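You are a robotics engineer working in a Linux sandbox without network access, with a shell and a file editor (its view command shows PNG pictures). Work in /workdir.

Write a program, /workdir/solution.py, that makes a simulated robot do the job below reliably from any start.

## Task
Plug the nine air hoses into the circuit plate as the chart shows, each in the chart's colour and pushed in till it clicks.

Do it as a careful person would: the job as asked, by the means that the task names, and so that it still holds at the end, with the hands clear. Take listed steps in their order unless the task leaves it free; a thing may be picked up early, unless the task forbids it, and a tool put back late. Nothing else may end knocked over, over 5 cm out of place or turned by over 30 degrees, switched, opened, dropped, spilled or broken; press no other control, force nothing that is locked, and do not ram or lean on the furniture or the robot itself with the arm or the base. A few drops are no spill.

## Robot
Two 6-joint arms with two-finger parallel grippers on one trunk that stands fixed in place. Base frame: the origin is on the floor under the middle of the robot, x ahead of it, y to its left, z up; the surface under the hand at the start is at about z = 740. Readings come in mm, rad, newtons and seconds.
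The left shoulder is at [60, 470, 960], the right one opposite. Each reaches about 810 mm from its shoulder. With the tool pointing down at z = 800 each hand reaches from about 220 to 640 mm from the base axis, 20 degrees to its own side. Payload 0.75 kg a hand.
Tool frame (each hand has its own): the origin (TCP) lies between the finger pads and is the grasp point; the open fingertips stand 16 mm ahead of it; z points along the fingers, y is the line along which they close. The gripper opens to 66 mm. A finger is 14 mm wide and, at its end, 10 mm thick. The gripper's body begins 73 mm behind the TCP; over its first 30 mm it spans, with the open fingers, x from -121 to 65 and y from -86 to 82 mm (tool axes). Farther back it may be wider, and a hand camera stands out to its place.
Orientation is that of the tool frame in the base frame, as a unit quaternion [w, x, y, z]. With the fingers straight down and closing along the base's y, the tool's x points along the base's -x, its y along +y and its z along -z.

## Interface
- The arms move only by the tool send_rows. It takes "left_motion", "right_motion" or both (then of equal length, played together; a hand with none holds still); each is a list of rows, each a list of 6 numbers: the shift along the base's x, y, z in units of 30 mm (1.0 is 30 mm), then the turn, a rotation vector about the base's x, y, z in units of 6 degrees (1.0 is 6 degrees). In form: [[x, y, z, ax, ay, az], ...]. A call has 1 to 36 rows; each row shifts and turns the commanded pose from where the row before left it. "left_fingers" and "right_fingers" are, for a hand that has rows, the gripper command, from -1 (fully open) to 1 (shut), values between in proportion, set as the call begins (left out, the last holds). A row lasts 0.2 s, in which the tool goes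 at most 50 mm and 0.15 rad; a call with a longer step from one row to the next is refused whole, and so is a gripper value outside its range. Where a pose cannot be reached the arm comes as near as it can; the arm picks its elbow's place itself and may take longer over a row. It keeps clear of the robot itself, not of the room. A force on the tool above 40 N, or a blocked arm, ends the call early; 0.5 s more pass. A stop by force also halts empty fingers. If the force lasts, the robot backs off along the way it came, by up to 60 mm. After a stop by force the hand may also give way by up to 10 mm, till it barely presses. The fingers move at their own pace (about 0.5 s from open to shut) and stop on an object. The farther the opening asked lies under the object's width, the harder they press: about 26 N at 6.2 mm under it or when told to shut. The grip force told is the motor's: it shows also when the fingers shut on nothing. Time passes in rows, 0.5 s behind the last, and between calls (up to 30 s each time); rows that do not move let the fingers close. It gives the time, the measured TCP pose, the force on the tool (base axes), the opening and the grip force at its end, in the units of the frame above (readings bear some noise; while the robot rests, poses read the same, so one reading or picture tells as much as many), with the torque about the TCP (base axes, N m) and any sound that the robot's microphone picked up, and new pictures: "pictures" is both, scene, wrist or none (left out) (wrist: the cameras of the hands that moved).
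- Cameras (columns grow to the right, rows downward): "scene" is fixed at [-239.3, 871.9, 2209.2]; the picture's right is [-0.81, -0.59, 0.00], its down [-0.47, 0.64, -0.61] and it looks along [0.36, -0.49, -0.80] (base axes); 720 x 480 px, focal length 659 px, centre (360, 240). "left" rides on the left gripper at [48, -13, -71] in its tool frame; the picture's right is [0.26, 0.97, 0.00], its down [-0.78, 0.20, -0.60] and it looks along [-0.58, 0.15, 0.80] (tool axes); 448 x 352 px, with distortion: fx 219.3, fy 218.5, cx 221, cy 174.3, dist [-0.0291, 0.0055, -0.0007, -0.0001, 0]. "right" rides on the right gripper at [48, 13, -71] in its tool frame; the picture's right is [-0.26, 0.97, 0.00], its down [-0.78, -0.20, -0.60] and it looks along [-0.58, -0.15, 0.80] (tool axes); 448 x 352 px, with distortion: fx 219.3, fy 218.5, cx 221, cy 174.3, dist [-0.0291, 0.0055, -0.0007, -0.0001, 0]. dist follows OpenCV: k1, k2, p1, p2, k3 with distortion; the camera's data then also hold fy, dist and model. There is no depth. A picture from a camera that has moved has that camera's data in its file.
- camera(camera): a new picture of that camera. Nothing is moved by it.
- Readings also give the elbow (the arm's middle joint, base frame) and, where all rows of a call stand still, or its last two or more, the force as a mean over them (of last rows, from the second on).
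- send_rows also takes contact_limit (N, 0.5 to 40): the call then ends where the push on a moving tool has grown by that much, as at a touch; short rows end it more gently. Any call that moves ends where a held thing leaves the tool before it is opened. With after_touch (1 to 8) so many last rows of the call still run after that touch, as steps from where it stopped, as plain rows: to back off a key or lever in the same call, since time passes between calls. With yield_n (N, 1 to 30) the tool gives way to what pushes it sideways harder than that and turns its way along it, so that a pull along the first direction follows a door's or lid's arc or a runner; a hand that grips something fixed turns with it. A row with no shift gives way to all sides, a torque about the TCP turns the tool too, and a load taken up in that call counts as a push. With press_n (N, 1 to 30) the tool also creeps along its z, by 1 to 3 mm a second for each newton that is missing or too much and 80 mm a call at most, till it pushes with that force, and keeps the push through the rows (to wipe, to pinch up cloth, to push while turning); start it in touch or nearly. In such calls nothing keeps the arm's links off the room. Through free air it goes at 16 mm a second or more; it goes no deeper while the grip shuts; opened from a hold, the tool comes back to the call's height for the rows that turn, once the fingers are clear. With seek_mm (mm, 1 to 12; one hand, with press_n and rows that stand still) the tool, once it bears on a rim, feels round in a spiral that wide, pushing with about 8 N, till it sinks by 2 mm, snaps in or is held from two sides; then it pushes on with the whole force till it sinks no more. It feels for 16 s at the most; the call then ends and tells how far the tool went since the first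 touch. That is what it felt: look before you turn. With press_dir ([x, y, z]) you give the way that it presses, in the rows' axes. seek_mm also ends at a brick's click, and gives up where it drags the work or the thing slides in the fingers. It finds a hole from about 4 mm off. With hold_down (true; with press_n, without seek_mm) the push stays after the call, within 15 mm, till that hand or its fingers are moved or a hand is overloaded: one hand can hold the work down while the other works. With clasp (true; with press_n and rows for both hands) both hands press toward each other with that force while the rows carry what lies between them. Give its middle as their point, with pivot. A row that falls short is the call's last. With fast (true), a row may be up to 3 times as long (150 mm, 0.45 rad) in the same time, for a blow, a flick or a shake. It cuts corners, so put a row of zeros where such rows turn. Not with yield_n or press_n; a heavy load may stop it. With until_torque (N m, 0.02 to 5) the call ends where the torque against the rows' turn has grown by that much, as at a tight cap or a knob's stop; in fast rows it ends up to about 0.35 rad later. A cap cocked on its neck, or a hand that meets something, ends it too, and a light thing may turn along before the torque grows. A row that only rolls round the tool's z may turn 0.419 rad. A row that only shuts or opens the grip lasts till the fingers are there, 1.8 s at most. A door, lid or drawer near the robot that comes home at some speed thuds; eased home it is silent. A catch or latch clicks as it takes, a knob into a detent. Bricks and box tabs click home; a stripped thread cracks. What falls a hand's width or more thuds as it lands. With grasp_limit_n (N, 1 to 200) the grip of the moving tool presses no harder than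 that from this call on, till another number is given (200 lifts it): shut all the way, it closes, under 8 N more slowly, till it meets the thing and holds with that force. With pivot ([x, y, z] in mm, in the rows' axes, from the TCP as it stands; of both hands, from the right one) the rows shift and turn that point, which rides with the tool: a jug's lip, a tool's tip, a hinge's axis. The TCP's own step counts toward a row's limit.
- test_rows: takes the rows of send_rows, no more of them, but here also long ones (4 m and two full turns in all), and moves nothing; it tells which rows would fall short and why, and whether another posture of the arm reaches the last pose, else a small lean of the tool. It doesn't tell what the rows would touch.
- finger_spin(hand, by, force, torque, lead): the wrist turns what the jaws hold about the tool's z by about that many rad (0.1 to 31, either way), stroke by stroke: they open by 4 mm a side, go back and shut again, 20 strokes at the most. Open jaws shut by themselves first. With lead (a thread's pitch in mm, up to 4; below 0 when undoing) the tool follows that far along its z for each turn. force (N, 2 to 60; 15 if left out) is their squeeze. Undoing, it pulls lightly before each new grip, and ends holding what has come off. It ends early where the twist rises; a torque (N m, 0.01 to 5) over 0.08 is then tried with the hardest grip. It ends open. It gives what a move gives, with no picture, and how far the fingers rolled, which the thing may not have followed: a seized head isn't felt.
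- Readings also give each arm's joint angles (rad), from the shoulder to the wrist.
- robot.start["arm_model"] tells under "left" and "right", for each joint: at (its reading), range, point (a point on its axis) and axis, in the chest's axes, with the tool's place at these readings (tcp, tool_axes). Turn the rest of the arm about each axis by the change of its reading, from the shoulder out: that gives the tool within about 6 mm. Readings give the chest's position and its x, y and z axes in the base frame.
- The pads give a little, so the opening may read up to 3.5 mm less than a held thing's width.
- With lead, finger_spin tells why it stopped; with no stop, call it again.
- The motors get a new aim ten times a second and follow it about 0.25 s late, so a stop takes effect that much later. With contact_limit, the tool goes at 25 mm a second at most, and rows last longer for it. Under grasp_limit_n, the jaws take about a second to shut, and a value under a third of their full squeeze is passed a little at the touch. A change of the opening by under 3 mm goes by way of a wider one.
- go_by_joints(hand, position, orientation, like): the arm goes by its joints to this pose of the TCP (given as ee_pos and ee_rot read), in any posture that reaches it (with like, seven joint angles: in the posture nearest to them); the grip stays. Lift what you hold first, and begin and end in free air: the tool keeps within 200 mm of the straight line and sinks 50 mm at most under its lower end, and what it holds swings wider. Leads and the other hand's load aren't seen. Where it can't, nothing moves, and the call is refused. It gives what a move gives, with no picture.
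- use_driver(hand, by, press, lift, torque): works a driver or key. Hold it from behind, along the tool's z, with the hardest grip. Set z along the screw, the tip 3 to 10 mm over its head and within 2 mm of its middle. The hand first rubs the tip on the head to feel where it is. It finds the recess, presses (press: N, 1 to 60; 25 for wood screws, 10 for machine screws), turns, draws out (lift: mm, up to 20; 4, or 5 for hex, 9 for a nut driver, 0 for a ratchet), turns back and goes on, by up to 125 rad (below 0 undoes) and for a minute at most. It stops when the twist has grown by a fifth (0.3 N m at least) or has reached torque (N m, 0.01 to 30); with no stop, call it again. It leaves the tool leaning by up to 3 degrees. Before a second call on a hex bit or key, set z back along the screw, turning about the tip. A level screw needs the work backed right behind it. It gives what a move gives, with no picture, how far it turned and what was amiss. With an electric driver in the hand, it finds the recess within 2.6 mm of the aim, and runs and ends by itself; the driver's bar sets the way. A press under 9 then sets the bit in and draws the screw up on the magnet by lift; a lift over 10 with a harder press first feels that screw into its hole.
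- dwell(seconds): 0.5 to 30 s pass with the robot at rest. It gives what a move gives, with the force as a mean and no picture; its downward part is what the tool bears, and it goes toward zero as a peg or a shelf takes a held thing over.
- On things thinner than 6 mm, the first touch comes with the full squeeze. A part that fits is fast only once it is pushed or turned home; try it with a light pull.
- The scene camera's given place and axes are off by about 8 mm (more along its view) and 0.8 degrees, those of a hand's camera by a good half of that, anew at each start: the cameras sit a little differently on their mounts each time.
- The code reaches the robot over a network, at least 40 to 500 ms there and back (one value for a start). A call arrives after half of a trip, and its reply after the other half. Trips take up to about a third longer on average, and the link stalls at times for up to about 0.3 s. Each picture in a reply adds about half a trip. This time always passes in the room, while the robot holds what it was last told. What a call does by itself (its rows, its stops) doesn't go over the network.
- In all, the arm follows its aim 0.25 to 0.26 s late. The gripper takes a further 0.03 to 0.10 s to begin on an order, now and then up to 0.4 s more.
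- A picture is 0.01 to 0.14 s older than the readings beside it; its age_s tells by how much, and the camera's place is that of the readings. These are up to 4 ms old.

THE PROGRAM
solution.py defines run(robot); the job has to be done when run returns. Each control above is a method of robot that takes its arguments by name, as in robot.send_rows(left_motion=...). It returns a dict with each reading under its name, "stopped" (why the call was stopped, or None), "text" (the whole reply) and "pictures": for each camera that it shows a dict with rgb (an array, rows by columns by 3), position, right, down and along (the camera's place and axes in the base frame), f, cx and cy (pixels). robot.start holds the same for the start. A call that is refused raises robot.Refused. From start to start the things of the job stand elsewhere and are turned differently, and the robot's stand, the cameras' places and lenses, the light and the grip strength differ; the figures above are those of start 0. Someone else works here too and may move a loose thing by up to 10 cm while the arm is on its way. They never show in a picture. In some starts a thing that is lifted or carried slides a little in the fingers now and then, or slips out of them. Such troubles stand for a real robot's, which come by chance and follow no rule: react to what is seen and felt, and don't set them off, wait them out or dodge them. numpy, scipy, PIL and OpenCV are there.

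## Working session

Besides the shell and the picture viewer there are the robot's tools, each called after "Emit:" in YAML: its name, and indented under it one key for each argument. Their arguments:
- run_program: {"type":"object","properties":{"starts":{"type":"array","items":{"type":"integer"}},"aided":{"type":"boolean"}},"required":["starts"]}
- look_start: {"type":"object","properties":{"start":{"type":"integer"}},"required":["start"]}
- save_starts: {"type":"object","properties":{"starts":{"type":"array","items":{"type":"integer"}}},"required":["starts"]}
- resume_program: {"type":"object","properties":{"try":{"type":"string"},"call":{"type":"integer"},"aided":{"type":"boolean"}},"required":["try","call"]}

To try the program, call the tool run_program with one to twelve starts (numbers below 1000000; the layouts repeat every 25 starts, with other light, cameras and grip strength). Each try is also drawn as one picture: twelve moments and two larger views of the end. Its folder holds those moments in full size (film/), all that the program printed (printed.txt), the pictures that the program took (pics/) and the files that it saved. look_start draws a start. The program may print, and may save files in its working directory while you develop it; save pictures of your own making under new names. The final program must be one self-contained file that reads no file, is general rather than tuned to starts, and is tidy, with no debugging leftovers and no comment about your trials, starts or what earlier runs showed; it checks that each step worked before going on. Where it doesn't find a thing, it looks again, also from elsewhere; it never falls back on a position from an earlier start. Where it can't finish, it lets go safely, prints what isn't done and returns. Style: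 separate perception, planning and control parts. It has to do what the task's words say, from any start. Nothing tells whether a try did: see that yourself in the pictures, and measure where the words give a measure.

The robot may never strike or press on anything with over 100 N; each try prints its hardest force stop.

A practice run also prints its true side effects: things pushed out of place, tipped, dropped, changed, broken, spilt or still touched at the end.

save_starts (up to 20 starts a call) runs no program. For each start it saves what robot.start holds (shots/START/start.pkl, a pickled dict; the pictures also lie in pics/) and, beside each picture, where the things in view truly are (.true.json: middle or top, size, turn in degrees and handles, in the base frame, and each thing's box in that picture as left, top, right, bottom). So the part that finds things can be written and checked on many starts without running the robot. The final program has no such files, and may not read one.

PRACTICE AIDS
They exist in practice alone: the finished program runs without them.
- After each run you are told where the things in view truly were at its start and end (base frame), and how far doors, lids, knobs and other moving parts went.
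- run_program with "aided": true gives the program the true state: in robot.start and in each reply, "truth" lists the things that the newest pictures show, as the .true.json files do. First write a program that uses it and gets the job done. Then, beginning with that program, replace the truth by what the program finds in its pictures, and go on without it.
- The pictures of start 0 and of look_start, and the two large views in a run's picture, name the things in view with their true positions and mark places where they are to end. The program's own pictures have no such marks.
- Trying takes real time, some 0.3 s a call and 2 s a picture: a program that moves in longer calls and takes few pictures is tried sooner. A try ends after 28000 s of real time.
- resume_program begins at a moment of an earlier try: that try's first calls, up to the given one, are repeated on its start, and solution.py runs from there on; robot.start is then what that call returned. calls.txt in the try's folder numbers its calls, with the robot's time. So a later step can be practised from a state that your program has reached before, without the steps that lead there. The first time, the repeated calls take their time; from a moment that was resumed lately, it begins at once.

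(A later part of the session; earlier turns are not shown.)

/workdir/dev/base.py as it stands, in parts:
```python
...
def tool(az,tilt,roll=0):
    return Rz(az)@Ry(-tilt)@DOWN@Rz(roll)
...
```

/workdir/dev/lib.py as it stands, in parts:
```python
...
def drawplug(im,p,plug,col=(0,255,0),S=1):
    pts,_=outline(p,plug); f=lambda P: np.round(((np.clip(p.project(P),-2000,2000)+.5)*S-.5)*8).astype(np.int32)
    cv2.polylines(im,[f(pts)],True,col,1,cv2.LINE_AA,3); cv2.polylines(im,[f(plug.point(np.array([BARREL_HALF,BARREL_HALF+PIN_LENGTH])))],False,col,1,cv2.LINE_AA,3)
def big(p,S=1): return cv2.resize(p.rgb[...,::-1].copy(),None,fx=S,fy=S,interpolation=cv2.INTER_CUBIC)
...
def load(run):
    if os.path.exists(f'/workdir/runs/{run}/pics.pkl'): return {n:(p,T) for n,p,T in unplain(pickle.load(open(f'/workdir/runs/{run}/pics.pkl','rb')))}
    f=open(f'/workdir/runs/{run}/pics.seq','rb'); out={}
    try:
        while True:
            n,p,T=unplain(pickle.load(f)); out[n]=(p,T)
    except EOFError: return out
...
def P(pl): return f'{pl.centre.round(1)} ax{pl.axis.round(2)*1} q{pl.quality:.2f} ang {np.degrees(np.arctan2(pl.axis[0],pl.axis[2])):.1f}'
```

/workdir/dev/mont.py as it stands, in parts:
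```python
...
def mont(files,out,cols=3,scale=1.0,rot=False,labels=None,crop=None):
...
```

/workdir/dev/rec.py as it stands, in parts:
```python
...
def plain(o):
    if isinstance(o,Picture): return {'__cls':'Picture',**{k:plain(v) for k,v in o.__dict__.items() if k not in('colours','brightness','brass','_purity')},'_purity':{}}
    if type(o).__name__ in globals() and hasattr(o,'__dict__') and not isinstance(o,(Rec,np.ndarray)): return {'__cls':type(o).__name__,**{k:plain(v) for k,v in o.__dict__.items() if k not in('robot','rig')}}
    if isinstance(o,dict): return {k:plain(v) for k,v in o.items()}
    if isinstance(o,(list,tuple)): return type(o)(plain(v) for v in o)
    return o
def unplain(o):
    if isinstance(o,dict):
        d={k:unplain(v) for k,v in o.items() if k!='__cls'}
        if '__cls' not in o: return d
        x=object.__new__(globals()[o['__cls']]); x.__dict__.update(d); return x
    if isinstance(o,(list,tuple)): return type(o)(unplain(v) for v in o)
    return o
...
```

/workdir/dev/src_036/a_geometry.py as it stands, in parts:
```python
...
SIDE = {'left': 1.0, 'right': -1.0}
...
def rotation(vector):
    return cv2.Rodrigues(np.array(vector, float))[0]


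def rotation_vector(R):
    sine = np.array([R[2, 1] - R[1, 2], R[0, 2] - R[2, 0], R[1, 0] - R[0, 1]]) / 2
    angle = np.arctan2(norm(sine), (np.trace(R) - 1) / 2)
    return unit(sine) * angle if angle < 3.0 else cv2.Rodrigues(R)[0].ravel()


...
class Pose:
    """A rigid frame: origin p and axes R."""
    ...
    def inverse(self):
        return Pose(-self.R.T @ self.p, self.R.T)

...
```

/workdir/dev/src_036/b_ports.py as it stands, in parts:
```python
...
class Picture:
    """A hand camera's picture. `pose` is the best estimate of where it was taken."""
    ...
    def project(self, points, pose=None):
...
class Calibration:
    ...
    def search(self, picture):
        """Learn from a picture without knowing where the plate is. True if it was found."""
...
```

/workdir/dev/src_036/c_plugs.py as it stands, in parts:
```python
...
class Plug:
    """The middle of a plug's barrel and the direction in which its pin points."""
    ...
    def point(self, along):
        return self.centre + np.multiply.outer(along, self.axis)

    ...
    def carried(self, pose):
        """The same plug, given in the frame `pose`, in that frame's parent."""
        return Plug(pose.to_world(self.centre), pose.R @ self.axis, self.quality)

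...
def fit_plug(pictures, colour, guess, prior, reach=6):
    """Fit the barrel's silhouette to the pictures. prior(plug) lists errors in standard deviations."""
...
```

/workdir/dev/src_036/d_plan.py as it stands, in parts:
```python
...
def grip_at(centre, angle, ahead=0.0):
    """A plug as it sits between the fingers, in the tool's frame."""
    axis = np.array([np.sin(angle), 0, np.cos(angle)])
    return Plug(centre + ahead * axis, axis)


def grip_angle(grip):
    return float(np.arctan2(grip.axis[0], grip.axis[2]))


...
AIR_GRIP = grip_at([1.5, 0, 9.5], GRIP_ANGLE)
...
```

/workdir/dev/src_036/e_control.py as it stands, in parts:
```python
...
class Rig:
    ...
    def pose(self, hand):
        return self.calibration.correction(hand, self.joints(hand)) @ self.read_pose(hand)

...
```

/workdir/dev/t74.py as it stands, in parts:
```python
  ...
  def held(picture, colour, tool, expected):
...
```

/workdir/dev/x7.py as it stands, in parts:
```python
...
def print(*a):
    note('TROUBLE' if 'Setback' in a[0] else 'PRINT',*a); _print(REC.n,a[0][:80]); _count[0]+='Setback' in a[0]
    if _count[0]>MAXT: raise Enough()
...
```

```bash
cd /workdir && export OMP_NUM_THREADS=1; python3 dev/t102.py 023 027 031 034 035 037 | cut -c1-200 | tail -48; grep -n -B3 'has shifted' runs/03[1-7]*/log.txt | grep '# held' | cut -c1-150
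```

```text
{'run': '027_start86/', 'n': 236, 'q': 0.56, 'att': 9, 'res': 'the plug does not click i', 'tilt': np.float64(25.8), 'hand': 'right', 'cn': 231, 'ang': 53.4}
{'run': '027_start86/', 'n': 347, 'q': 0.62, 'att': 4, 'res': 'ok', 'tilt': np.float64(25.8), 'hand': 'right', 'cn': 231, 'ang': 53.1, 'port': 'B1'}
{'run': '027_start87/', 'n': 53, 'q': 0.42, 'att': 1, 'res': 'ok', 'tilt': np.float64(0.0), 'hand': 'left', 'cn': 48, 'ang': 55.4, 'port': 'C1'}
{'run': '027_start87/', 'n': 406, 'q': 0.48, 'att': 0, 'res': 'the plug has shifted in t', 'tilt': -1, 'hand': 'left', 'cn': 373, 'ang': 57.6}
{'run': '027_start87/', 'n': 507, 'q': 0.52, 'att': 2, 'res': 'ok', 'tilt': -1, 'hand': 'left', 'cn': 489, 'ang': 47.8, 'port': 'P1'}
{'run': '027_start93/', 'n': 93, 'q': 0.52, 'att': 1, 'res': 'ok', 'tilt': np.float64(8.1), 'hand': 'left', 'cn': 87, 'ang': 60.3, 'port': 'C1'}
{'run': '031_start88/', 'n': 65, 'q': 0.77, 'att': 3, 'res': 'ok', 'tilt': -1, 'hand': 'right', 'cn': 35, 'ang': 58.0, 'port': 'A2'}
{'run': '031_start88/', 'n': 321, 'q': 0.73, 'att': 0, 'res': 'the plug has shifted in t', 'tilt': np.float64(8.1), 'hand': 'right', 'cn': 299, 'ang': 53.0}
{'run': '031_start90/', 'n': 217, 'q': 0.52, 'att': 1, 'res': 'ok', 'tilt': np.float64(0.0), 'hand': 'left', 'cn': 212, 'ang': 57.0, 'port': 'A1'}
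{'run': '031_start90/', 'n': 403, 'q': 0.54, 'att': 1, 'res': 'ok', 'tilt': -1, 'hand': 'left', 'cn': 371, 'ang': 54.2, 'port': 'P2'}
{'run': '031_start90/', 'n': 501, 'q': 0.56, 'att': 3, 'res': 'ok', 'tilt': -1, 'hand': 'left', 'cn': 481, 'ang': 55.4, 'port': 'P1'}
{'run': '031_start90/', 'n': 544, 'q': 0.42, 'att': 2, 'res': 'ok', 'tilt': np.float64(0.0), 'hand': 'left', 'cn': 538, 'ang': 54.2, 'port': 'S1'}
{'run': '031_start91/', 'n': 244, 'q': 0.65, 'att': 9, 'res': 'the plug does not click i', 'tilt': -1, 'hand': 'right', 'cn': 212, 'ang': 63.3}
{'run': '031_start91/', 'n': 625, 'q': 0.73, 'att': 3, 'res': 'ok', 'tilt': np.float64(0.0), 'hand': 'left', 'cn': 619, 'ang': 54.1, 'port': 'S1'}
{'run': '031_start94/', 'n': 362, 'q': 0.48, 'att': 1, 'res': 'ok', 'tilt': np.float64(0.0), 'hand': 'right', 'cn': 357, 'ang': 54.2, 'port': 'R1'}
{'run': '031_start95/', 'n': 360, 'q': 0.58, 'att': 0, 'res': 'the plug has shifted in t', 'tilt': np.float64(11.5), 'hand': 'right', 'cn': 354, 'ang': 66.6}
{'run': '031_start95/', 'n': 748, 'q': 0.9, 'att': 5, 'res': 'ok', 'tilt': -1, 'hand': 'left', 'cn': 714, 'ang': 55.7, 'port': 'S1'}
{'run': '031_start96/', 'n': 243, 'q': 0.79, 'att': 3, 'res': 'ok', 'tilt': -1, 'hand': 'right', 'cn': 208, 'ang': 57.6, 'port': 'V4'}
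{'run': '031_start96/', 'n': 503, 'q': 0.85, 'att': 3, 'res': 'ok', 'tilt': np.float64(8.1), 'hand': 'right', 'cn': 486, 'ang': 53.2, 'port': 'S2'}
{'run': '031_start97/', 'n': 349, 'q': 0.5, 'att': 1, 'res': 'ok', 'tilt': np.float64(8.1), 'hand': 'right', 'cn': 332, 'ang': 54.3, 'port': 'R1'}
{'run': '031_start97/', 'n': 409, 'q': 0.5, 'att': 2, 'res': 'ok', 'tilt': -1, 'hand': 'left', 'cn': 375, 'ang': 56.2, 'port': 'P2'}
{'run': '031_start97/', 'n': 492, 'q': 0.46, 'att': 9, 'res': 'the plug does not click i', 'tilt': np.float64(0.0), 'hand': 'right', 'cn': 455, 'ang': 56.9}
{'run': '031_start97/', 'n': 570, 'q': 0.58, 'att': 9, 'res': 'the plug does not click i', 'tilt': np.float64(0.0), 'hand': 'right', 'cn': 455, 'ang': 57.9}
{'run': '031_start99/', 'n': 109, 'q': 0.73, 'att': 0, 'res': 'the plug has shifted in t', 'tilt': -1, 'hand': 'right', 'cn': 88, 'ang': 55.1}
{'run': '031_start99/', 'n': 601, 'q': 0.75, 'att': 0, 'res': 'the plug has shifted in t', 'tilt': np.float64(14.1), 'hand': 'right', 'cn': 584, 'ang': 67.6}
{'run': '031_start99/', 'n': 640, 'q': 0.73, 'att': 3, 'res': 'ok', 'tilt': np.float64(8.1), 'hand': 'right', 'cn': 634, 'ang': 57.0, 'port': 'S2'}
{'run': '031_start99/', 'n': 694, 'q': 0.58, 'att': 4, 'res': 'ok', 'tilt': np.float64(0.0), 'hand': 'right', 'cn': 689, 'ang': 59.3, 'port': 'P1'}
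{'run': '034_start100', 'n': 285, 'q': 0.75, 'att': 0, 'res': 'the plug has shifted in t', 'tilt': np.float64(18.2), 'hand': 'right', 'cn': 267, 'ang': 65.7}
{'run': '034_start104', 'n': 69, 'q': 0.52, 'att': 1, 'res': 'ok', 'tilt': -1, 'hand': 'right', 'cn': 34, 'ang': 54.5, 'port': 'A2'}
{'run': '034_start104', 'n': 315, 'q': 0.62, 'att': 3, 'res': 'ok', 'tilt': np.float64(11.5), 'hand': 'right', 'cn': 310, 'ang': 51.3, 'jam': 1, 'port': 'R2'}
{'run': '034_start104', 'n': 374, 'q': 0.54, 'att': 2, 'res': 'ok', 'tilt': np.float64(21.6), 'hand': 'right', 'cn': 368, 'ang': 54.1, 'port': 'V12'}
{'run': '034_start106', 'n': 395, 'q': 0.67, 'att': 1, 'res': 'ok', 'tilt': -1, 'hand': 'left', 'cn': 365, 'ang': 54.0, 'jam': 1, 'port': 'P2'}
{'run': '034_start108', 'n': 65, 'q': 0.75, 'att': 3, 'res': 'ok', 'tilt': -1, 'hand': 'right', 'cn': 35, 'ang': 54.8, 'port': 'A2'}
{'run': '034_start108', 'n': 397, 'q': 0.71, 'att': 1, 'res': 'ok', 'tilt': np.float64(25.8), 'hand': 'right', 'cn': 391, 'ang': 50.9, 'jam': 1, 'port': 'R2'}
{'run': '034_start108', 'n': 499, 'q': 0.96, 'att': 3, 'res': 'the plug has shifted in t', 'tilt': -1, 'hand': 'left', 'cn': 481, 'ang': 51.1, 'jam': 1}
{'run': '034_start108', 'n': 572, 'q': 0.96, 'att': 0, 'res': 'the plug has shifted in t', 'tilt': np.float64(16.3), 'hand': 'left', 'cn': 567, 'ang': 54.1}
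{'run': '034_start108', 'n': 580, 'q': 0.96, 'att': 0, 'res': 'the plug has shifted in t', 'tilt': np.float64(16.3), 'hand': 'left', 'cn': 567, 'ang': 52.2}
{'run': '034_start108', 'n': 588, 'q': 0.9, 'att': 0, 'res': 'the plug has shifted in t', 'tilt': np.float64(16.3), 'hand': 'left', 'cn': 567, 'ang': 55.1}
{'run': '034_start109', 'n': 519, 'q': 0.73, 'att': 0, 'res': 'the plug has shifted in t', 'tilt': -1, 'hand': 'left', 'cn': 485, 'ang': 67.8}
{'run': '034_start118', 'n': 174, 'q': 0.9, 'att': 2, 'res': 'ok', 'tilt': np.float64(0.0), 'hand': 'left', 'cn': 155, 'ang': 55.6, 'jam': 1, 'port': 'V2'}
{'run': '035_start120', 'n': 171, 'q': 0.58, 'att': 9, 'res': 'the plug does not click i', 'tilt': np.float64(0.0), 'hand': 'right', 'cn': 167, 'ang': 69.0}
{'run': '035_start121', 'n': 315, 'q': 0.52, 'att': 1, 'res': 'ok', 'tilt': np.float64(11.5), 'hand': 'right', 'cn': 309, 'ang': 57.8, 'port': 'V2'}
{'run': '035_start121', 'n': 843, 'q': 0.71, 'att': 9, 'res': 'the plug does not click i', 'tilt': np.float64(8.1), 'hand': 'right', 'cn': 837, 'ang': 59.1}
{'run': '035_start121', 'n': 920, 'q': 0.83, 'att': 4, 'res': 'ok', 'tilt': np.float64(8.1), 'hand': 'right', 'cn': 837, 'ang': 64.6, 'port': 'A2'}
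{'run': '035_start121', 'n': 1518, 'q': 0.79, 'att': 4, 'res': 'ok', 'tilt': np.float64(0.0), 'hand': 'right', 'cn': 1514, 'ang': 55.6, 'port': 'R2'}
{'run': '035_start134', 'n': 1261, 'q': 0.54, 'att': 1, 'res': 'ok', 'tilt': np.float64(0.0), 'hand': 'right', 'cn': 1255, 'ang': 56.7, 'port': 'P2'}
{'run': '035_start137', 'n': 2277, 'q': 0.67, 'att': 3, 'res': 'ok', 'tilt': np.float64(0.0), 'hand': 'right', 'cn': 2272, 'ang': 56.4, 'port': 'P1'}
{'run': '037_start158', 'n': 268, 'q': 0.5, 'att': 3, 'res': 'the plug has shifted in t', 'tilt': np.float64(25.8), 'hand': 'right', 'cn': 263, 'ang': 54.2, 'jam': 1}
runs/031_start88/log.txt-554-   # held [-1.6 -0.6 17.2] ax[0.8  0.01 0.6 ] q0.73 ang 53.0 port True [0.43 0.02 0.11]
runs/031_start95/log.txt-628-   # held [0.4 0.6 7.9] ax[ 0.92 -0.04  0.4 ] q0.58 ang 66.6 port True [0.   0.24 0.03]
runs/031_start99/log.txt-181-   # held [-4.5  0.1 14.7] ax[0.82 0.01 0.57] q0.73 ang 55.1 port True [-0.82  0.33 -0.2 ]
runs/031_start99/log.txt-1018-   # held [0.5 0.3 9.6] ax[0.92 0.   0.38] q0.75 ang 67.6 port True [-0.38 -0.62 -0.31]
runs/033_start97/log.txt-8-   # held [-2.6  0.5  7.3] ax[0.84 0.04 0.54] q0.67 ang 57.4 port True [-0.06 -0.23 -0.37]
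runs/034_start100/log.txt-494-   # held [ 0.9 -0.4  7. ] ax[ 0.91 -0.02  0.41] q0.75 ang 65.7 port True [-0.58  0.17 -0.37]
runs/034_start108/log.txt-949-   # held [40.5  0.  36.9] ax[0.81 0.   0.59] q0.00 ang 54.0 port False [0. 0. 0.]
runs/034_start108/log.txt-990-   # held [10.9  0.1 14.7] ax[ 0.81 -0.03  0.59] q0.96 ang 54.1 port False [0. 0. 0.]
runs/034_start108/log.txt-1004-   # held [11.   0.4 14.8] ax[ 0.79 -0.02  0.61] q0.96 ang 52.2 port False [0. 0. 0.]
runs/034_start108/log.txt-1018-   # held [11.2  0.3 15.3] ax[ 0.82 -0.02  0.57] q0.90 ang 55.1 port True [ 0.09 -0.08  0.15]
runs/034_start109/log.txt-910-   # held [-1.8  0.6 18.7] ax[0.93 0.   0.38] q0.73 ang 67.8 port True [-0.11 -0.34  0.29]
runs/037_start158/log.txt-526-   # held [ 0.4 -0.5  6.4] ax[0.19 0.01 0.98] q0.58 ang 11.2 port [-0.44 -0.06 -0.32]
```

```bash
cd /workdir && export OMP_NUM_THREADS=1; cat > dev/t103.py <<'E'
exec(open('/workdir/dev/lib.py').read())
import re
# collect all "held" pictures with the logged fit
out=[]
for f in sorted(sum((glob.glob(f'runs/{b}_*/log.txt') for b in ('027','031','034','035','037')),[])):
    run=f.split('/')[1]
    if not os.path.exists(f'runs/{run}/pics.seq'): continue
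    Pc=load(run); n=0; colour=None; cur=None
    for l in open(f):
        m=re.match(r'(\d+) ',l)
        if m: n=int(m[1])
        if '>> begin' in l: colour=l.split()[3]
        if '# held' in l and n in Pc and colour:
            c=[float(x) for x in re.search(r'held \[([^\]]*)\]',l)[1].split()]; a=np.radians(float(re.search(r'ang (\S+)',l)[1])); ay=float(re.search(r'ax\[([^\]]*)\]',l)[1].split()[1])
            p,T=Pc[n]; cur=dict(run=run,n=n,colour=colour,plug=Plug(c,[np.sin(a),ay,np.cos(a)],float(re.search(r' q([\d.]+)',l)[1])),p=p,T=T[p.hand],att=0,res='?'); out.append(cur)
        if cur is None: continue
        if '# landing' in l: cur['att']+=1
        if 'JAMMED' in l: cur['jam']=1
        if 'SEATED' in l: cur['res']='ok'; cur['line']=l; cur=None
        elif 'TROUBLE' in l: cur['res']=l.split('Setback: ')[1][:25]; cur=None
pickle.dump(plain(out),open('/tmp/held.pkl','wb')); print(len(out))
E
python3 dev/t103.py
cat > dev/t104.py <<'E'
exec(open('/workdir/dev/lib.py').read())
H=unplain(pickle.load(open('/tmp/held.pkl','rb')))
bad=[h for h in H if h['res']!='ok' and h['att']>0 or 'jam' in h]; good=[h for h in H if h['res']=='ok' and h['att']==1][::40]
print(len(bad),len(good))
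ims=[];labs=[]
for h in (bad[:30]+good)[:40]:
    pl=h['plug'].carried(h['T']); im=big(h['p'],3); drawplug(im,h['p'],pl,(0,255,0),3)
    uv=((h['p'].project(np.array([pl.tail,pl.tip]))+.5)*3).astype(int)
    for u in uv: cv2.circle(im,tuple(map(int,u)),2,(255,0,255),-1)
    c=(h['p'].project(pl.centre)+.5)*3
    im=cv2.getRectSubPix(im,(170,300),(float(c[0]),float(c[1]))); im=(255*(im/255.)**.6).astype(np.uint8); ims.append(im); labs.append(f"{h['run'][1:3]}_{h['run'][9:]} {h['n']} {h['res'][:2]}{h['att']}{'J'*('jam' in h)}")
mont(ims,'v/m.png',10,1,labels=labs)
E
python3 dev/t104.py
```

```text
602
25 13
```

View /workdir/v/m.png

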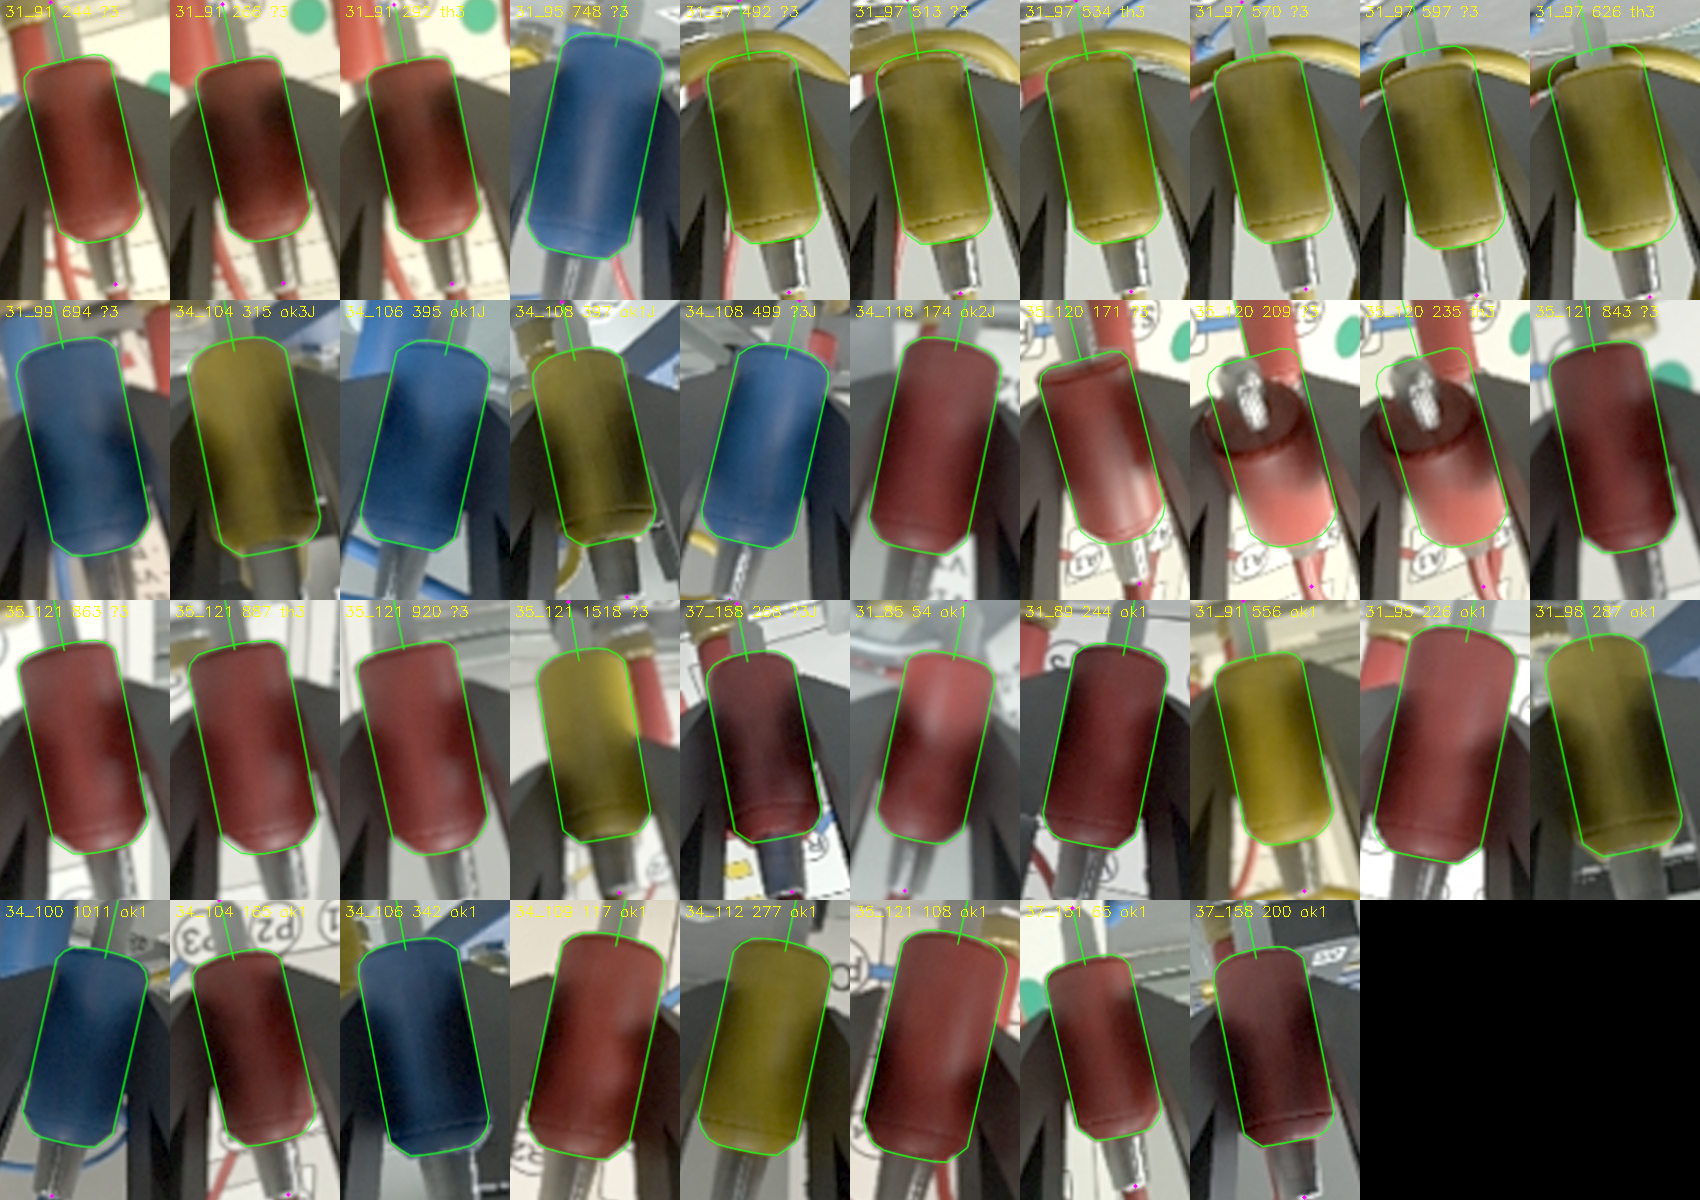

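```bash
cd /workdir && python3 dev/t95.py 035 | cut -c1-260; python3 dev/t95.py 034_start100 2>/dev/null| cut -c1-300; grep -h -E '# (cost|retrieve)' runs/035_start1*/log.txt | grep retrieve | cut -c1-90 | head -70
```

```text
035_start120
   @24 red A2 C1 okC1 DROP [71:Lbarrel] okA2
   @95 red B2 C2 okC2 DROP [158:Rbarrel] 255:the_plug_does_not_clic ho ho 284:miss ho ho 314:miss ho ho okB2
   @362 red V2 B1 okB1 DROP [428:Rbarrel] okV2
   @456 red V4 A1 okA1 DROP [507:Rneck] ho 523:unseen ho 532:FORCE ho 542:FORCE ho okV4
   @587 yellow R2 V12 okV12 DROP [657:Lneck] ho okR2
   @701 blue P3 R1 okR1 DROP [767:Rneck] 774:miss [799:Rneck] ho ho ho okP3
   @883 blue P2 V1 okV1 DROP [931:Rneck] ho okP2
   @969 yellow S2 V14 okV14 DROP [1038:Rneck] ho okS2
   @1074 blue P1 S1 okP1 DROP [1124:Lneck] ho okS1
035_start121
   @24 red A2 C1 okC1 DROP [70:Rneck] ho okA2
   @117 red B2 C2 okC2 DROP [181:Lneck] ho okB2
   @224 red V2 B1 okB1 DROP [289:Lneck] ho okV2
   @326 red V4 A1 okA1 DROP [380:Rneck] ho 393:FORCE ho 403:reach ho 419:a_move_has_failed:_sto ho 432:unseen ho 454:a_move_has_failed:_sto ho 467:reach ho 481:FORCE ho 500:reach ho 519:miss ho 534:a_move_has_failed:_sto ho 543:POP 560:miss ho 578:unseen
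   @591 red A2 C1 [626:Lneck] 633:miss [677:Lneck] 684:miss [703:Lneck] 710:miss [738:Lneck] 745:miss [788:Lneck] 800:FORCE 807:FORCE 908:the_plug_does_not_clic 915:reach okA2
   @958 red A2 C1 NOWAY
   @1390 yellow R2 V12 1418:miss 1432:unseen 1445:unseen okV12 DROP [1503:Rbarrel] okR2
   @1553 blue P3 R1 okP3 DROP NOWAY
   @2029 blue P2 V1 okV1 DROP NOWAY
   @2508 yellow S2 V14 okS2 DROP [2589:Lneck] 2598:miss NOWAY
035_start134
   @24 red A2 C1 okC1 DROP [91:Rneck] ho 111:unseen ho 125:reach ho 151:miss ho okA2
   @185 red B2 C2 okC2 DROP [264:Lneck] 272:POP ho okB2
   @309 red A2 C1 [334:Lbarrel] 343:miss [374:Lneck] okA2
   @410 red V2 B1 okB1 DROP [484:Lneck] ho okV2
   @527 red V4 A1 okV4 DROP [592:Lneck] ho okA1
   @629 yellow R2 V12 okR2 DROP [687:Lneck] ho 705:unseen ho 717:unseen ho 737:reach ho 755:reach ho 773:a_move_has_failed:_sto ho 793:reach ho 814:unseen 820:FORCE ho 822:FORCE ho 841:reach 846:FORCE ho 850:reach ho 866:unseen ho 884:miss 888:FORCE
   @891 blue P3 R1 okR1 DROP [970:Lneck] ho 994:reach ho okP3
   @1027 blue P2 V1 okV1 DROP [1087:Rbarrel] ho 1109:miss ho 1128:miss ho 1145:miss ho 1162:miss ho 1181:miss ho 1198:miss ho 1218:miss ho ho okP2
   @1271 yellow S2 V14 okV14 DROP [1338:Lbarrel] okS2
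   @1363 blue P1 S1 okP1 DROP [1435:Lbarrel] 1440:FORCE [1475:Lneck] 1482:miss [1517:Lneck] ho ho 1552:miss ho okS1
   @1584 yellow R2 V12 NOWAY
   @2016 yellow R2 V12
035_start137
   @24 red A2 C1 okC1 DROP [95:Rneck] 103:miss [113:Rneck] ho 137:a_move_has_failed:_sto ho 165:miss ho 176:POP 177:FORCE ho 194:unseen ho 206:unseen ho 218:unseen ho 230:unseen ho okA2 okC1
   @290 red B2 C2 okC2 DROP [353:Lneck] ho okB2
   @390 red V2 B1 okB1 DROP [457:Rbarrel] okV2
   @483 red V4 A1 516:unseen 544:miss 570:miss okA1 DROP NOWAY [683:Rneck] ho 706:unseen ho 718:unseen ho 733:FORCE ho 744:reach ho 757:unseen ho 773:POP 774:reach ho 787:reach ho 801:reach
   @821 yellow R2 V12 849:miss okR2 DROP [898:Rneck] ho 916:unseen ho 928:unseen ho 940:unseen ho 949:reach ho 968:unseen ho 985:unseen ho ho 1014:POP 1019:FORCE ho 1036:unseen ho 1056:lost ho okR2 okV12
   @1123 blue P3 R1 okP3 DROP NOWAYx4 [1355:Rbarrel] 1362:miss [1401:Rbarrel] 1406:FORCE NOWAY [1482:Rbarrel] 1489:miss NOWAY
   @1639 blue P2 V1 okV1 DROP NOWAYx8 [1996:Rneck] 2004:miss NOWAY [2080:Rneck] 2089:miss NOWAY
   @2130 yellow S2 V14 okS2 DROP [2206:Rneck] ho okV14
   @2243 blue P1 S1 okP1 DROP [2309:Rneck] 2318:miss [2348:Rneck] ho 2368:miss ho 2379:reach ho 2391:reach ho 2402:reach ho ho okS1
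   @2451 red V4 A1 [2466:Lneck] 2473:miss [2513:Lneck] 2520:miss
   # retrieve [496.  27. 800.] ax[ 0.57  0.32 -0.76] q0.83 ang 143.1 left [ 0.   0.  12.1]
   # retrieve [476.8 -30.5 795. ] ax[-0.29 -0.78 -0.55] q0.90 ang -152.6 right [ 0.   0.  
   # retrieve [391.3 -97.9 794. ] ax[-0.06  0.79 -0.61] q0.89 ang -174.3 right [ 0.   0.  
   # retrieve [ 413.  -130.1  778.8] ax[ 0.02 -0.48 -0.88] q0.00 ang 178.7 right [40.5  0.
   # retrieve [389.2 -85.3 768.9] ax[-0.53  0.19 -0.83] q0.00 ang -147.4 left [47.3  0.  2
   # retrieve [ 343.9 -151.7  778.4] ax[-0.01  0.33 -0.94] q0.00 ang -179.5 right [40.5  0
   # retrieve [ 354.3 -145.2  769.2] ax[-0.    0.43 -0.9 ] q0.00 ang -179.8 right [40.5  0
   # retrieve [ 300.8 -212.7  768.6] ax[-0.69  0.41 -0.6 ] q0.00 ang -131.0 right [40.5  0
   # retrieve [ 269.1 -148.   771.4] ax[-0.69 -0.32 -0.65] q0.00 ang -133.0 right [47.3  0
   # retrieve [337.4  68.7 752.1] ax[ 0.68 -0.06 -0.73] q0.00 ang 136.9 left [40.5  0.  33
   # retrieve [409.9  73.  793.5] ax[-0.3  -0.05 -0.95] q0.00 ang -162.4 right [40.5  0.  
   # retrieve [430.8   5.6 770.4] ax[-0.3  -0.57 -0.76] q0.00 ang -158.7 left [40.5  0.  3
   # retrieve [383.8 -27.5 784.6] ax[-0.69 -0.22 -0.69] q0.00 ang -134.8 left [40.5  0.  3
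   # retrieve [362.6 -82.5 787.4] ax[-0.07 -0.56 -0.82] q0.00 ang -175.4 right [40.5  0.  
   # retrieve [479.   52.4 766.9] ax[ 0.55  0.29 -0.78] q0.00 ang 144.7 left [47.3  0.  20
   # retrieve [476.8  52.8 766.3] ax[ 0.51  0.31 -0.8 ] q0.00 ang 147.7 left [47.3  0.  20
   # retrieve [484.7  61.3 778.2] ax[ 0.55  0.14 -0.83] q0.00 ang 146.5 left [47.3  0.  20
   # retrieve [469.6  36.1 767.7] ax[ 0.22  0.05 -0.98] q0.00 ang 167.5 left [40.5  0.  33
   # retrieve [485.7  46.  767.9] ax[ 0.49  0.08 -0.87] q0.00 ang 150.5 left [40.5  0.  33
   # retrieve [ 453.1 -229.6  768. ] ax[ 0.34  0.55 -0.76] q1.00 ang 155.7 right [ 0.   0.
   # retrieve [398.  -53.7 765.8] ax[ 0.48 -0.29 -0.83] q0.00 ang 150.2 left [40.5  0.  33
   # retrieve [452.6  67.7 798.2] ax[-0.37 -0.01 -0.93] q0.00 ang -158.2 right [40.5  0.  
   # retrieve [539.6 105.6 760.7] ax[-0.27  0.01 -0.96] q0.00 ang -164.3 left [47.3  0.  2
   # retrieve [474.5  62.4 792.9] ax[ 0.5  -0.74 -0.45] q0.85 ang 132.1 left [ 0.   0.  12
   # retrieve [473.   87.9 774.4] ax[ 0.25 -0.49 -0.84] q0.00 ang 163.5 left [40.5  0.  33
   # retrieve [485.5 -16.2 782.9] ax[-0.23  0.11 -0.97] q0.00 ang -166.4 left [40.5  0.  3
   # retrieve [504.   64.5 777.7] ax[-0.46  0.61 -0.64] q0.00 ang -144.5 left [47.3  0.  2
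   # retrieve [387.6 -65.3 784.9] ax[-0.06  0.59 -0.81] q0.00 ang -176.0 left [40.5  0.  3
   # retrieve [ 356.8 -100.4  764.2] ax[ 0.22  0.07 -0.97] q0.00 ang 167.1 left [40.5  0. 
   # retrieve [ 378.8 -240.9  770.9] ax[-0.98 -0.17 -0.11] q0.89 ang -96.5 right [ 0.   0.
   # retrieve [294.5  40.7 755.6] ax[-0.39 -0.67 -0.64] q0.82 ang -148.8 left [ 0.   0.  1
   # retrieve [321.9 152.7 753.1] ax[ 0.73  0.45 -0.51] q0.88 ang 125.0 left [ 0.   0.  12
   # retrieve [302.6 162.6 751.5] ax[ 0.31  0.8  -0.52] q0.00 ang 149.3 left [47.3  0.  20
   # retrieve [296.1 164.  750.1] ax[ 0.23  0.86 -0.46] q0.00 ang 153.1 left [50.   0.   5
   # retrieve [418.   90.7 794. ] ax[ 0.05 -0.2  -0.98] q0.00 ang 177.0 right [40.5  0.  3
   # retrieve [420.6  83.8 792.2] ax[-0.25  0.17 -0.95] q0.00 ang -165.0 right [40.5  0.  
   # retrieve [441.5  14.6 774.8] ax[ 0.04 -0.59 -0.81] q0.00 ang 177.2 left [40.5  0.  33
   # retrieve [386.7 -50.3 796.3] ax[-0.51 -0.47 -0.71] q0.94 ang -144.2 right [ 0.   0.  
   # retrieve [434.8 -65.8 755.8] ax[ 0.25 -0.55 -0.8 ] q0.00 ang 162.7 right [40.5  0.  3
   # retrieve [342.4 -98.4 760.4] ax[-0.08  0.14 -0.99] q0.00 ang -175.2 right [40.5  0.  
   # retrieve [ 324.2 -294.1  753.1] ax[ 0.91 -0.21 -0.36] q0.99 ang 111.7 right [ 0.   0.
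   # retrieve [ 325.5 -287.2  755.6] ax[ 0.85 -0.31 -0.43] q0.93 ang 117.0 right [ 0.   0.
   # retrieve [ 325.6 -288.   753.3] ax[ 0.99 -0.12 -0.08] q0.97 ang 94.8 right [ 0.   0. 
   # retrieve [186.9   6.2 748.8] ax[-0.8   0.49 -0.34] q0.00 ang -112.9 right [47.3  0.  
   # retrieve [188.8   4.6 745.1] ax[-0.72  0.51 -0.46] q0.00 ang -122.7 right [47.3  0.  
   # retrieve [390.8 -45.4 804.3] ax[-0.36 -0.13 -0.92] q0.00 ang -158.8 right [50.   0.  
   # retrieve [320.6 118.8 786.2] ax[ 0.09  0.34 -0.94] q0.00 ang 174.7 right [40.5  0.  3
   # retrieve [328.1 101.3 781.1] ax[-0.12 -0.43 -0.89] q0.00 ang -172.3 right [47.3  0.  
   # retrieve [462.   84.2 811.4] ax[ 0.55 -0.06 -0.84] q0.00 ang 146.9 left [40.5  0.  33
   # retrieve [466.5  75.7 813. ] ax[ 0.53 -0.12 -0.84] q0.00 ang 147.6 left [40.5  0.  33
```

```bash
cd /workdir && export OMP_NUM_THREADS=1; sed -n 1,75p src/b_ports.py; grep -n "def camera_pose" -A12 src/b_ports.py
```

```text
# =============================================================================
# Perception: pictures, ports and self-calibration
# =============================================================================

TINTS = {'red': (2, 0.60), 'yellow': (47, 0.72), 'blue': (216, 0.55)}     # hue and saturation
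_TURN = np.linspace(0, 2 * np.pi, 24, endpoint=False)
CIRCLE = np.c_[np.cos(_TURN), np.sin(_TURN), np.zeros_like(_TURN)]


class Picture:
    """A hand camera's picture. `pose` is the best estimate of where it was taken."""

    def __init__(self, hand, data, joints):
        self.hand = hand
        self.joints = joints
        self.rgb = np.asarray(data['rgb'])
        self.size = np.array(self.rgb.shape[1::-1])
        self.focal = np.array([data['f'], data.get('fy', data['f'])], float)
        self.centre = np.array([data['cx'], data['cy']], float)
        self.distortion = np.array(data.get('dist', np.zeros(5)), float)
        axes = np.array([data['right'], data['down'], data['along']], float).T
        self.reported = Pose(data['position'], rotation(rotation_vector(axes)))
        self.pose = self.reported
        self._purity = {}

    def project(self, points, pose=None):
        local = (pose or self.pose).to_local(points)
        x, y = np.moveaxis(local[..., :2] / np.maximum(local[..., 2:], 1e-3), -1, 0)
        k1, k2, p1, p2, _ = self.distortion
        r2 = np.minimum(x * x + y * y, 4.0)
        radial = 1 + k1 * r2 + k2 * r2 * r2
        bent = np.stack([x * radial + 2 * p1 * x * y + p2 * (r2 + 2 * x * x),
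                         y * radial + 2 * p2 * x * y + p1 * (r2 + 2 * y * y)], -1)
        return bent * self.focal + self.centre

    def rays(self, pixels):
        """Directions through pixels, scaled to unit depth."""
        plain = (np.array(pixels, float).reshape(-1, 1, 2) - self.centre) / self.focal
        plain = cv2.undistortPoints(plain, np.eye(3), self.distortion).reshape(-1, 2)
        return np.c_[plain, np.ones(len(plain))] @ self.pose.R.T

    def on_level(self, pixels, z):
        rays = self.rays(pixels)
        return self.pose.p + rays * ((z - self.pose.p[2]) / np.minimum(rays[:, 2:], -1e-3))

    def depth(self, points):
        return self.pose.to_local(points)[..., 2]

    def shows(self, points, border=4):
        pixels = self.project(points)
        inside = np.all((pixels > border) & (pixels < self.size - 1 - border), axis=-1)
        return inside & (self.depth(points) > 30)

    @cached_property
    def colours(self):
        """The picture with its colour cast removed; most of the room is grey."""
        image = self.rgb.astype(np.float32)
        lit = image[::4, ::4].reshape(-1, 3)
        lit = lit[(lit.mean(1) > 45) & (lit.max(1) < 245)]
        if len(lit) < 100:
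            return image
        tint = lit / lit.mean(1, keepdims=True)
        spread = np.abs(tint - 1).max(1)
        grey = tint[spread <= max(0.2, np.percentile(spread, 10))]
        return image / np.median(grey, axis=0)

    @cached_property
    def brightness(self):
        return np.ascontiguousarray(self.colours[..., :2].mean(2))

    @cached_property
    def brass(self):
        return np.clip(self.brightness - self.colours[..., 2], 0, None)

219:    def camera_pose(self, picture, values=None):
220-        values = self.values if values is None else values
221-        seat = values[self.ARM[picture.hand] + 6:][:6]
222-        return (self.correction(picture.hand, picture.joints, values) @ picture.reported
223-                @ Pose(seat[:3], rotation(seat[3:])))
224-
225-    def search(self, picture):
226-        """Learn from a picture without knowing where the plate is. True if it was found."""
227-        picture.pose = self.camera_pose(picture)
228-        options = [find_ports(picture, plate, 5) for plate in guess_plate_poses(picture, self.values[2])]
229-        found = max(options, key=len, default={})
230-        if len(found) < 6:
231-            return False
```

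```bash
cd /workdir && export OMP_NUM_THREADS=1; cat > dev/t105.py <<'E'
exec(open('/workdir/dev/lib.py').read())
import json
H=unplain(pickle.load(open('/tmp/held.pkl','rb')))
def tidy_pic(run,n,hand):
    d=json.load(open(f'runs/{run}/pics/{n:03d}_{hand}.json')); d['rgb']=cv2.imread(f'runs/{run}/pics/{n:03d}_{hand}.png')[...,::-1]
    p=Picture(hand,d,np.zeros(6)); s=SIDE[hand]
    R=np.array([[0.26*s,0.97,0],[-0.78,0.2*s,-0.6],[-0.58,0.15*s,0.8]]).T; R=rotation(rotation_vector(R))
    U,_,V=np.linalg.svd(np.array([[0.26*s,0.97,0],[-0.78,0.2*s,-0.6],[-0.58,0.15*s,0.8]]).T); R=U@V
    return p,p.pose@Pose([48,-13*s,-71],R).inverse()
cases=[(f"{h['run']} {h['n']}",h['p'],h['T'],h['colour'],h['plug']) for h in H if (h['run'],h['n']) in (('035_start120',171),('035_start120',209),('037_start158',268),('031_start91',244),('031_start97',492),('035_start121',843),('031_start89',244),('034_start104',165),('034_start108',397))]
for n in (585,591,627,634): cases.append((f'153 {n}',*tidy_pic('036_start153',n,'left'),'blue',AIR_GRIP))
def fit(picture,colour,tool,expected,start,axis,spread,lat=0.7):
    def prior(plug):
        local = plug.carried(tool.inverse()); slip = local.centre - expected.centre
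        return np.r_[local.centre[1] / lat, local.axis[1] / 0.02, slip @ expected.axis / 6, np.cross(slip, expected.axis)[1] / 1.5, np.cross(local.axis, axis)[1] / spread]
    return fit_plug([picture], colour, start.carried(tool), prior).carried(tool.inverse())
if __name__=='__main__':
    A=np.arange(14,165,10); print(' '*20,*[f'{a:4d}' for a in A]); ims=[];labs=[]
    for name,p,T,c,g in cases:
        fs=[]
        for a in A:
            e=grip_at(g.centre,np.radians(a)); fs.append(max((fit(p,c,T,e,Plug(e.point(s),e.axis),e.axis,.008,2.5 if name[:3]=='153' else .7) for s in (-4,0,4)),key=lambda f:f.quality))
        print(f'{name:20s}',*[f'{f.quality:.2f}' for f in fs],P(g)); b=max(fs,key=lambda f:f.quality)
        im=big(p,3); drawplug(im,p,b.carried(T),(0,255,0),3); cc=(p.project(b.carried(T).centre)+.5)*3
        im=cv2.getRectSubPix(im,(220,380),(float(cc[0]),float(cc[1]))); ims.append((255*(im/255.)**.6).astype(np.uint8)); labs.append(name[-9:]+f' {np.degrees(grip_angle(b)):.0f}')
    mont(ims,'v/m.png',7,1,labels=labs)
E
python3 dev/t105.py
```

```text
                       14   24   34   44   54   64   74   84   94  104  114  124  134  144  154  164
031_start89 244      0.52 0.58 0.81 0.88 0.94 0.94 0.88 0.69 0.65 0.58 0.52 0.48 0.44 0.31 0.23 0.40 [ 0.9  0.3 10.2] ax[ 0.83 -0.01  0.56] q0.96 ang 55.8
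031_start91 244      0.56 0.58 0.52 0.60 0.58 0.62 0.60 0.60 0.52 0.50 0.42 0.38 0.29 0.23 0.50 0.50 [ 0.5  0.4 10.9] ax[ 0.89 -0.    0.45] q0.65 ang 63.3
031_start97 492      0.44 0.46 0.54 0.50 0.54 0.50 0.56 0.50 0.44 0.44 0.48 0.46 0.31 0.31 0.29 0.48 [1.1 0.9 6.8] ax[0.84 0.05 0.55] q0.46 ang 56.9
034_start104 165     0.58 0.62 0.75 0.75 0.71 0.69 0.62 0.62 0.69 0.58 0.52 0.44 0.38 0.33 0.42 0.60 [-2.6  0.4 12.8] ax[ 0.82 -0.02  0.56] q0.69 ang 55.6
034_start108 397     0.65 0.71 0.65 0.71 0.71 0.56 0.67 0.65 0.56 0.52 0.54 0.56 0.46 0.35 0.29 0.35 [ 2.   1.  10.8] ax[ 0.78 -0.01  0.63] q0.71 ang 50.9
035_start120 171     0.58 0.52 0.52 0.46 0.46 0.52 0.60 0.62 0.67 0.73 0.69 0.52 0.52 0.46 0.40 0.48 [-1.8 -0.2 13.2] ax[ 0.93 -0.02  0.36] q0.58 ang 69.0
035_start120 209     0.46 0.40 0.40 0.35 0.38 0.35 0.38 0.44 0.52 0.58 0.65 0.62 0.44 0.44 0.44 0.40 [-0.4  0.9 10.6] ax[ 0.93 -0.03  0.35] q0.46 ang 69.2
035_start121 843     0.50 0.58 0.60 0.67 0.69 0.71 0.71 0.67 0.65 0.56 0.52 0.48 0.48 0.40 0.25 0.29 [3.2 0.3 7.4] ax[0.86 0.02 0.51] q0.71 ang 59.1
037_start158 268     0.50 0.52 0.54 0.52 0.52 0.46 0.50 0.54 0.46 0.42 0.46 0.42 0.35 0.31 0.25 0.23 [-0.9 -0.  12.6] ax[0.81 0.02 0.58] q0.50 ang 54.2
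153 585              0.38 0.27 0.31 0.31 0.35 0.42 0.40 0.44 0.40 0.40 0.31 0.35 0.27 0.38 0.38 0.44 [1.5 0.  9.5] ax[0.81 0.   0.59] q0.00 ang 54.0
153 591              0.40 0.35 0.35 0.33 0.33 0.38 0.44 0.46 0.48 0.44 0.31 0.29 0.38 0.21 0.29 0.40 [1.5 0.  9.5] ax[0.81 0.   0.59] q0.00 ang 54.0
153 627              0.29 0.38 0.31 0.12 0.08 0.15 0.19 0.15 0.19 0.35 0.50 0.40 0.33 0.33 0.33 0.42 [1.5 0.  9.5] ax[0.81 0.   0.59] q0.00 ang 54.0
153 634              0.54 0.58 0.71 0.60 0.52 0.42 0.35 0.17 0.27 0.25 0.58 0.46 0.56 0.48 0.58 0.48 [1.5 0.  9.5] ax[0.81 0.   0.59] q0.00 ang 54.0
```

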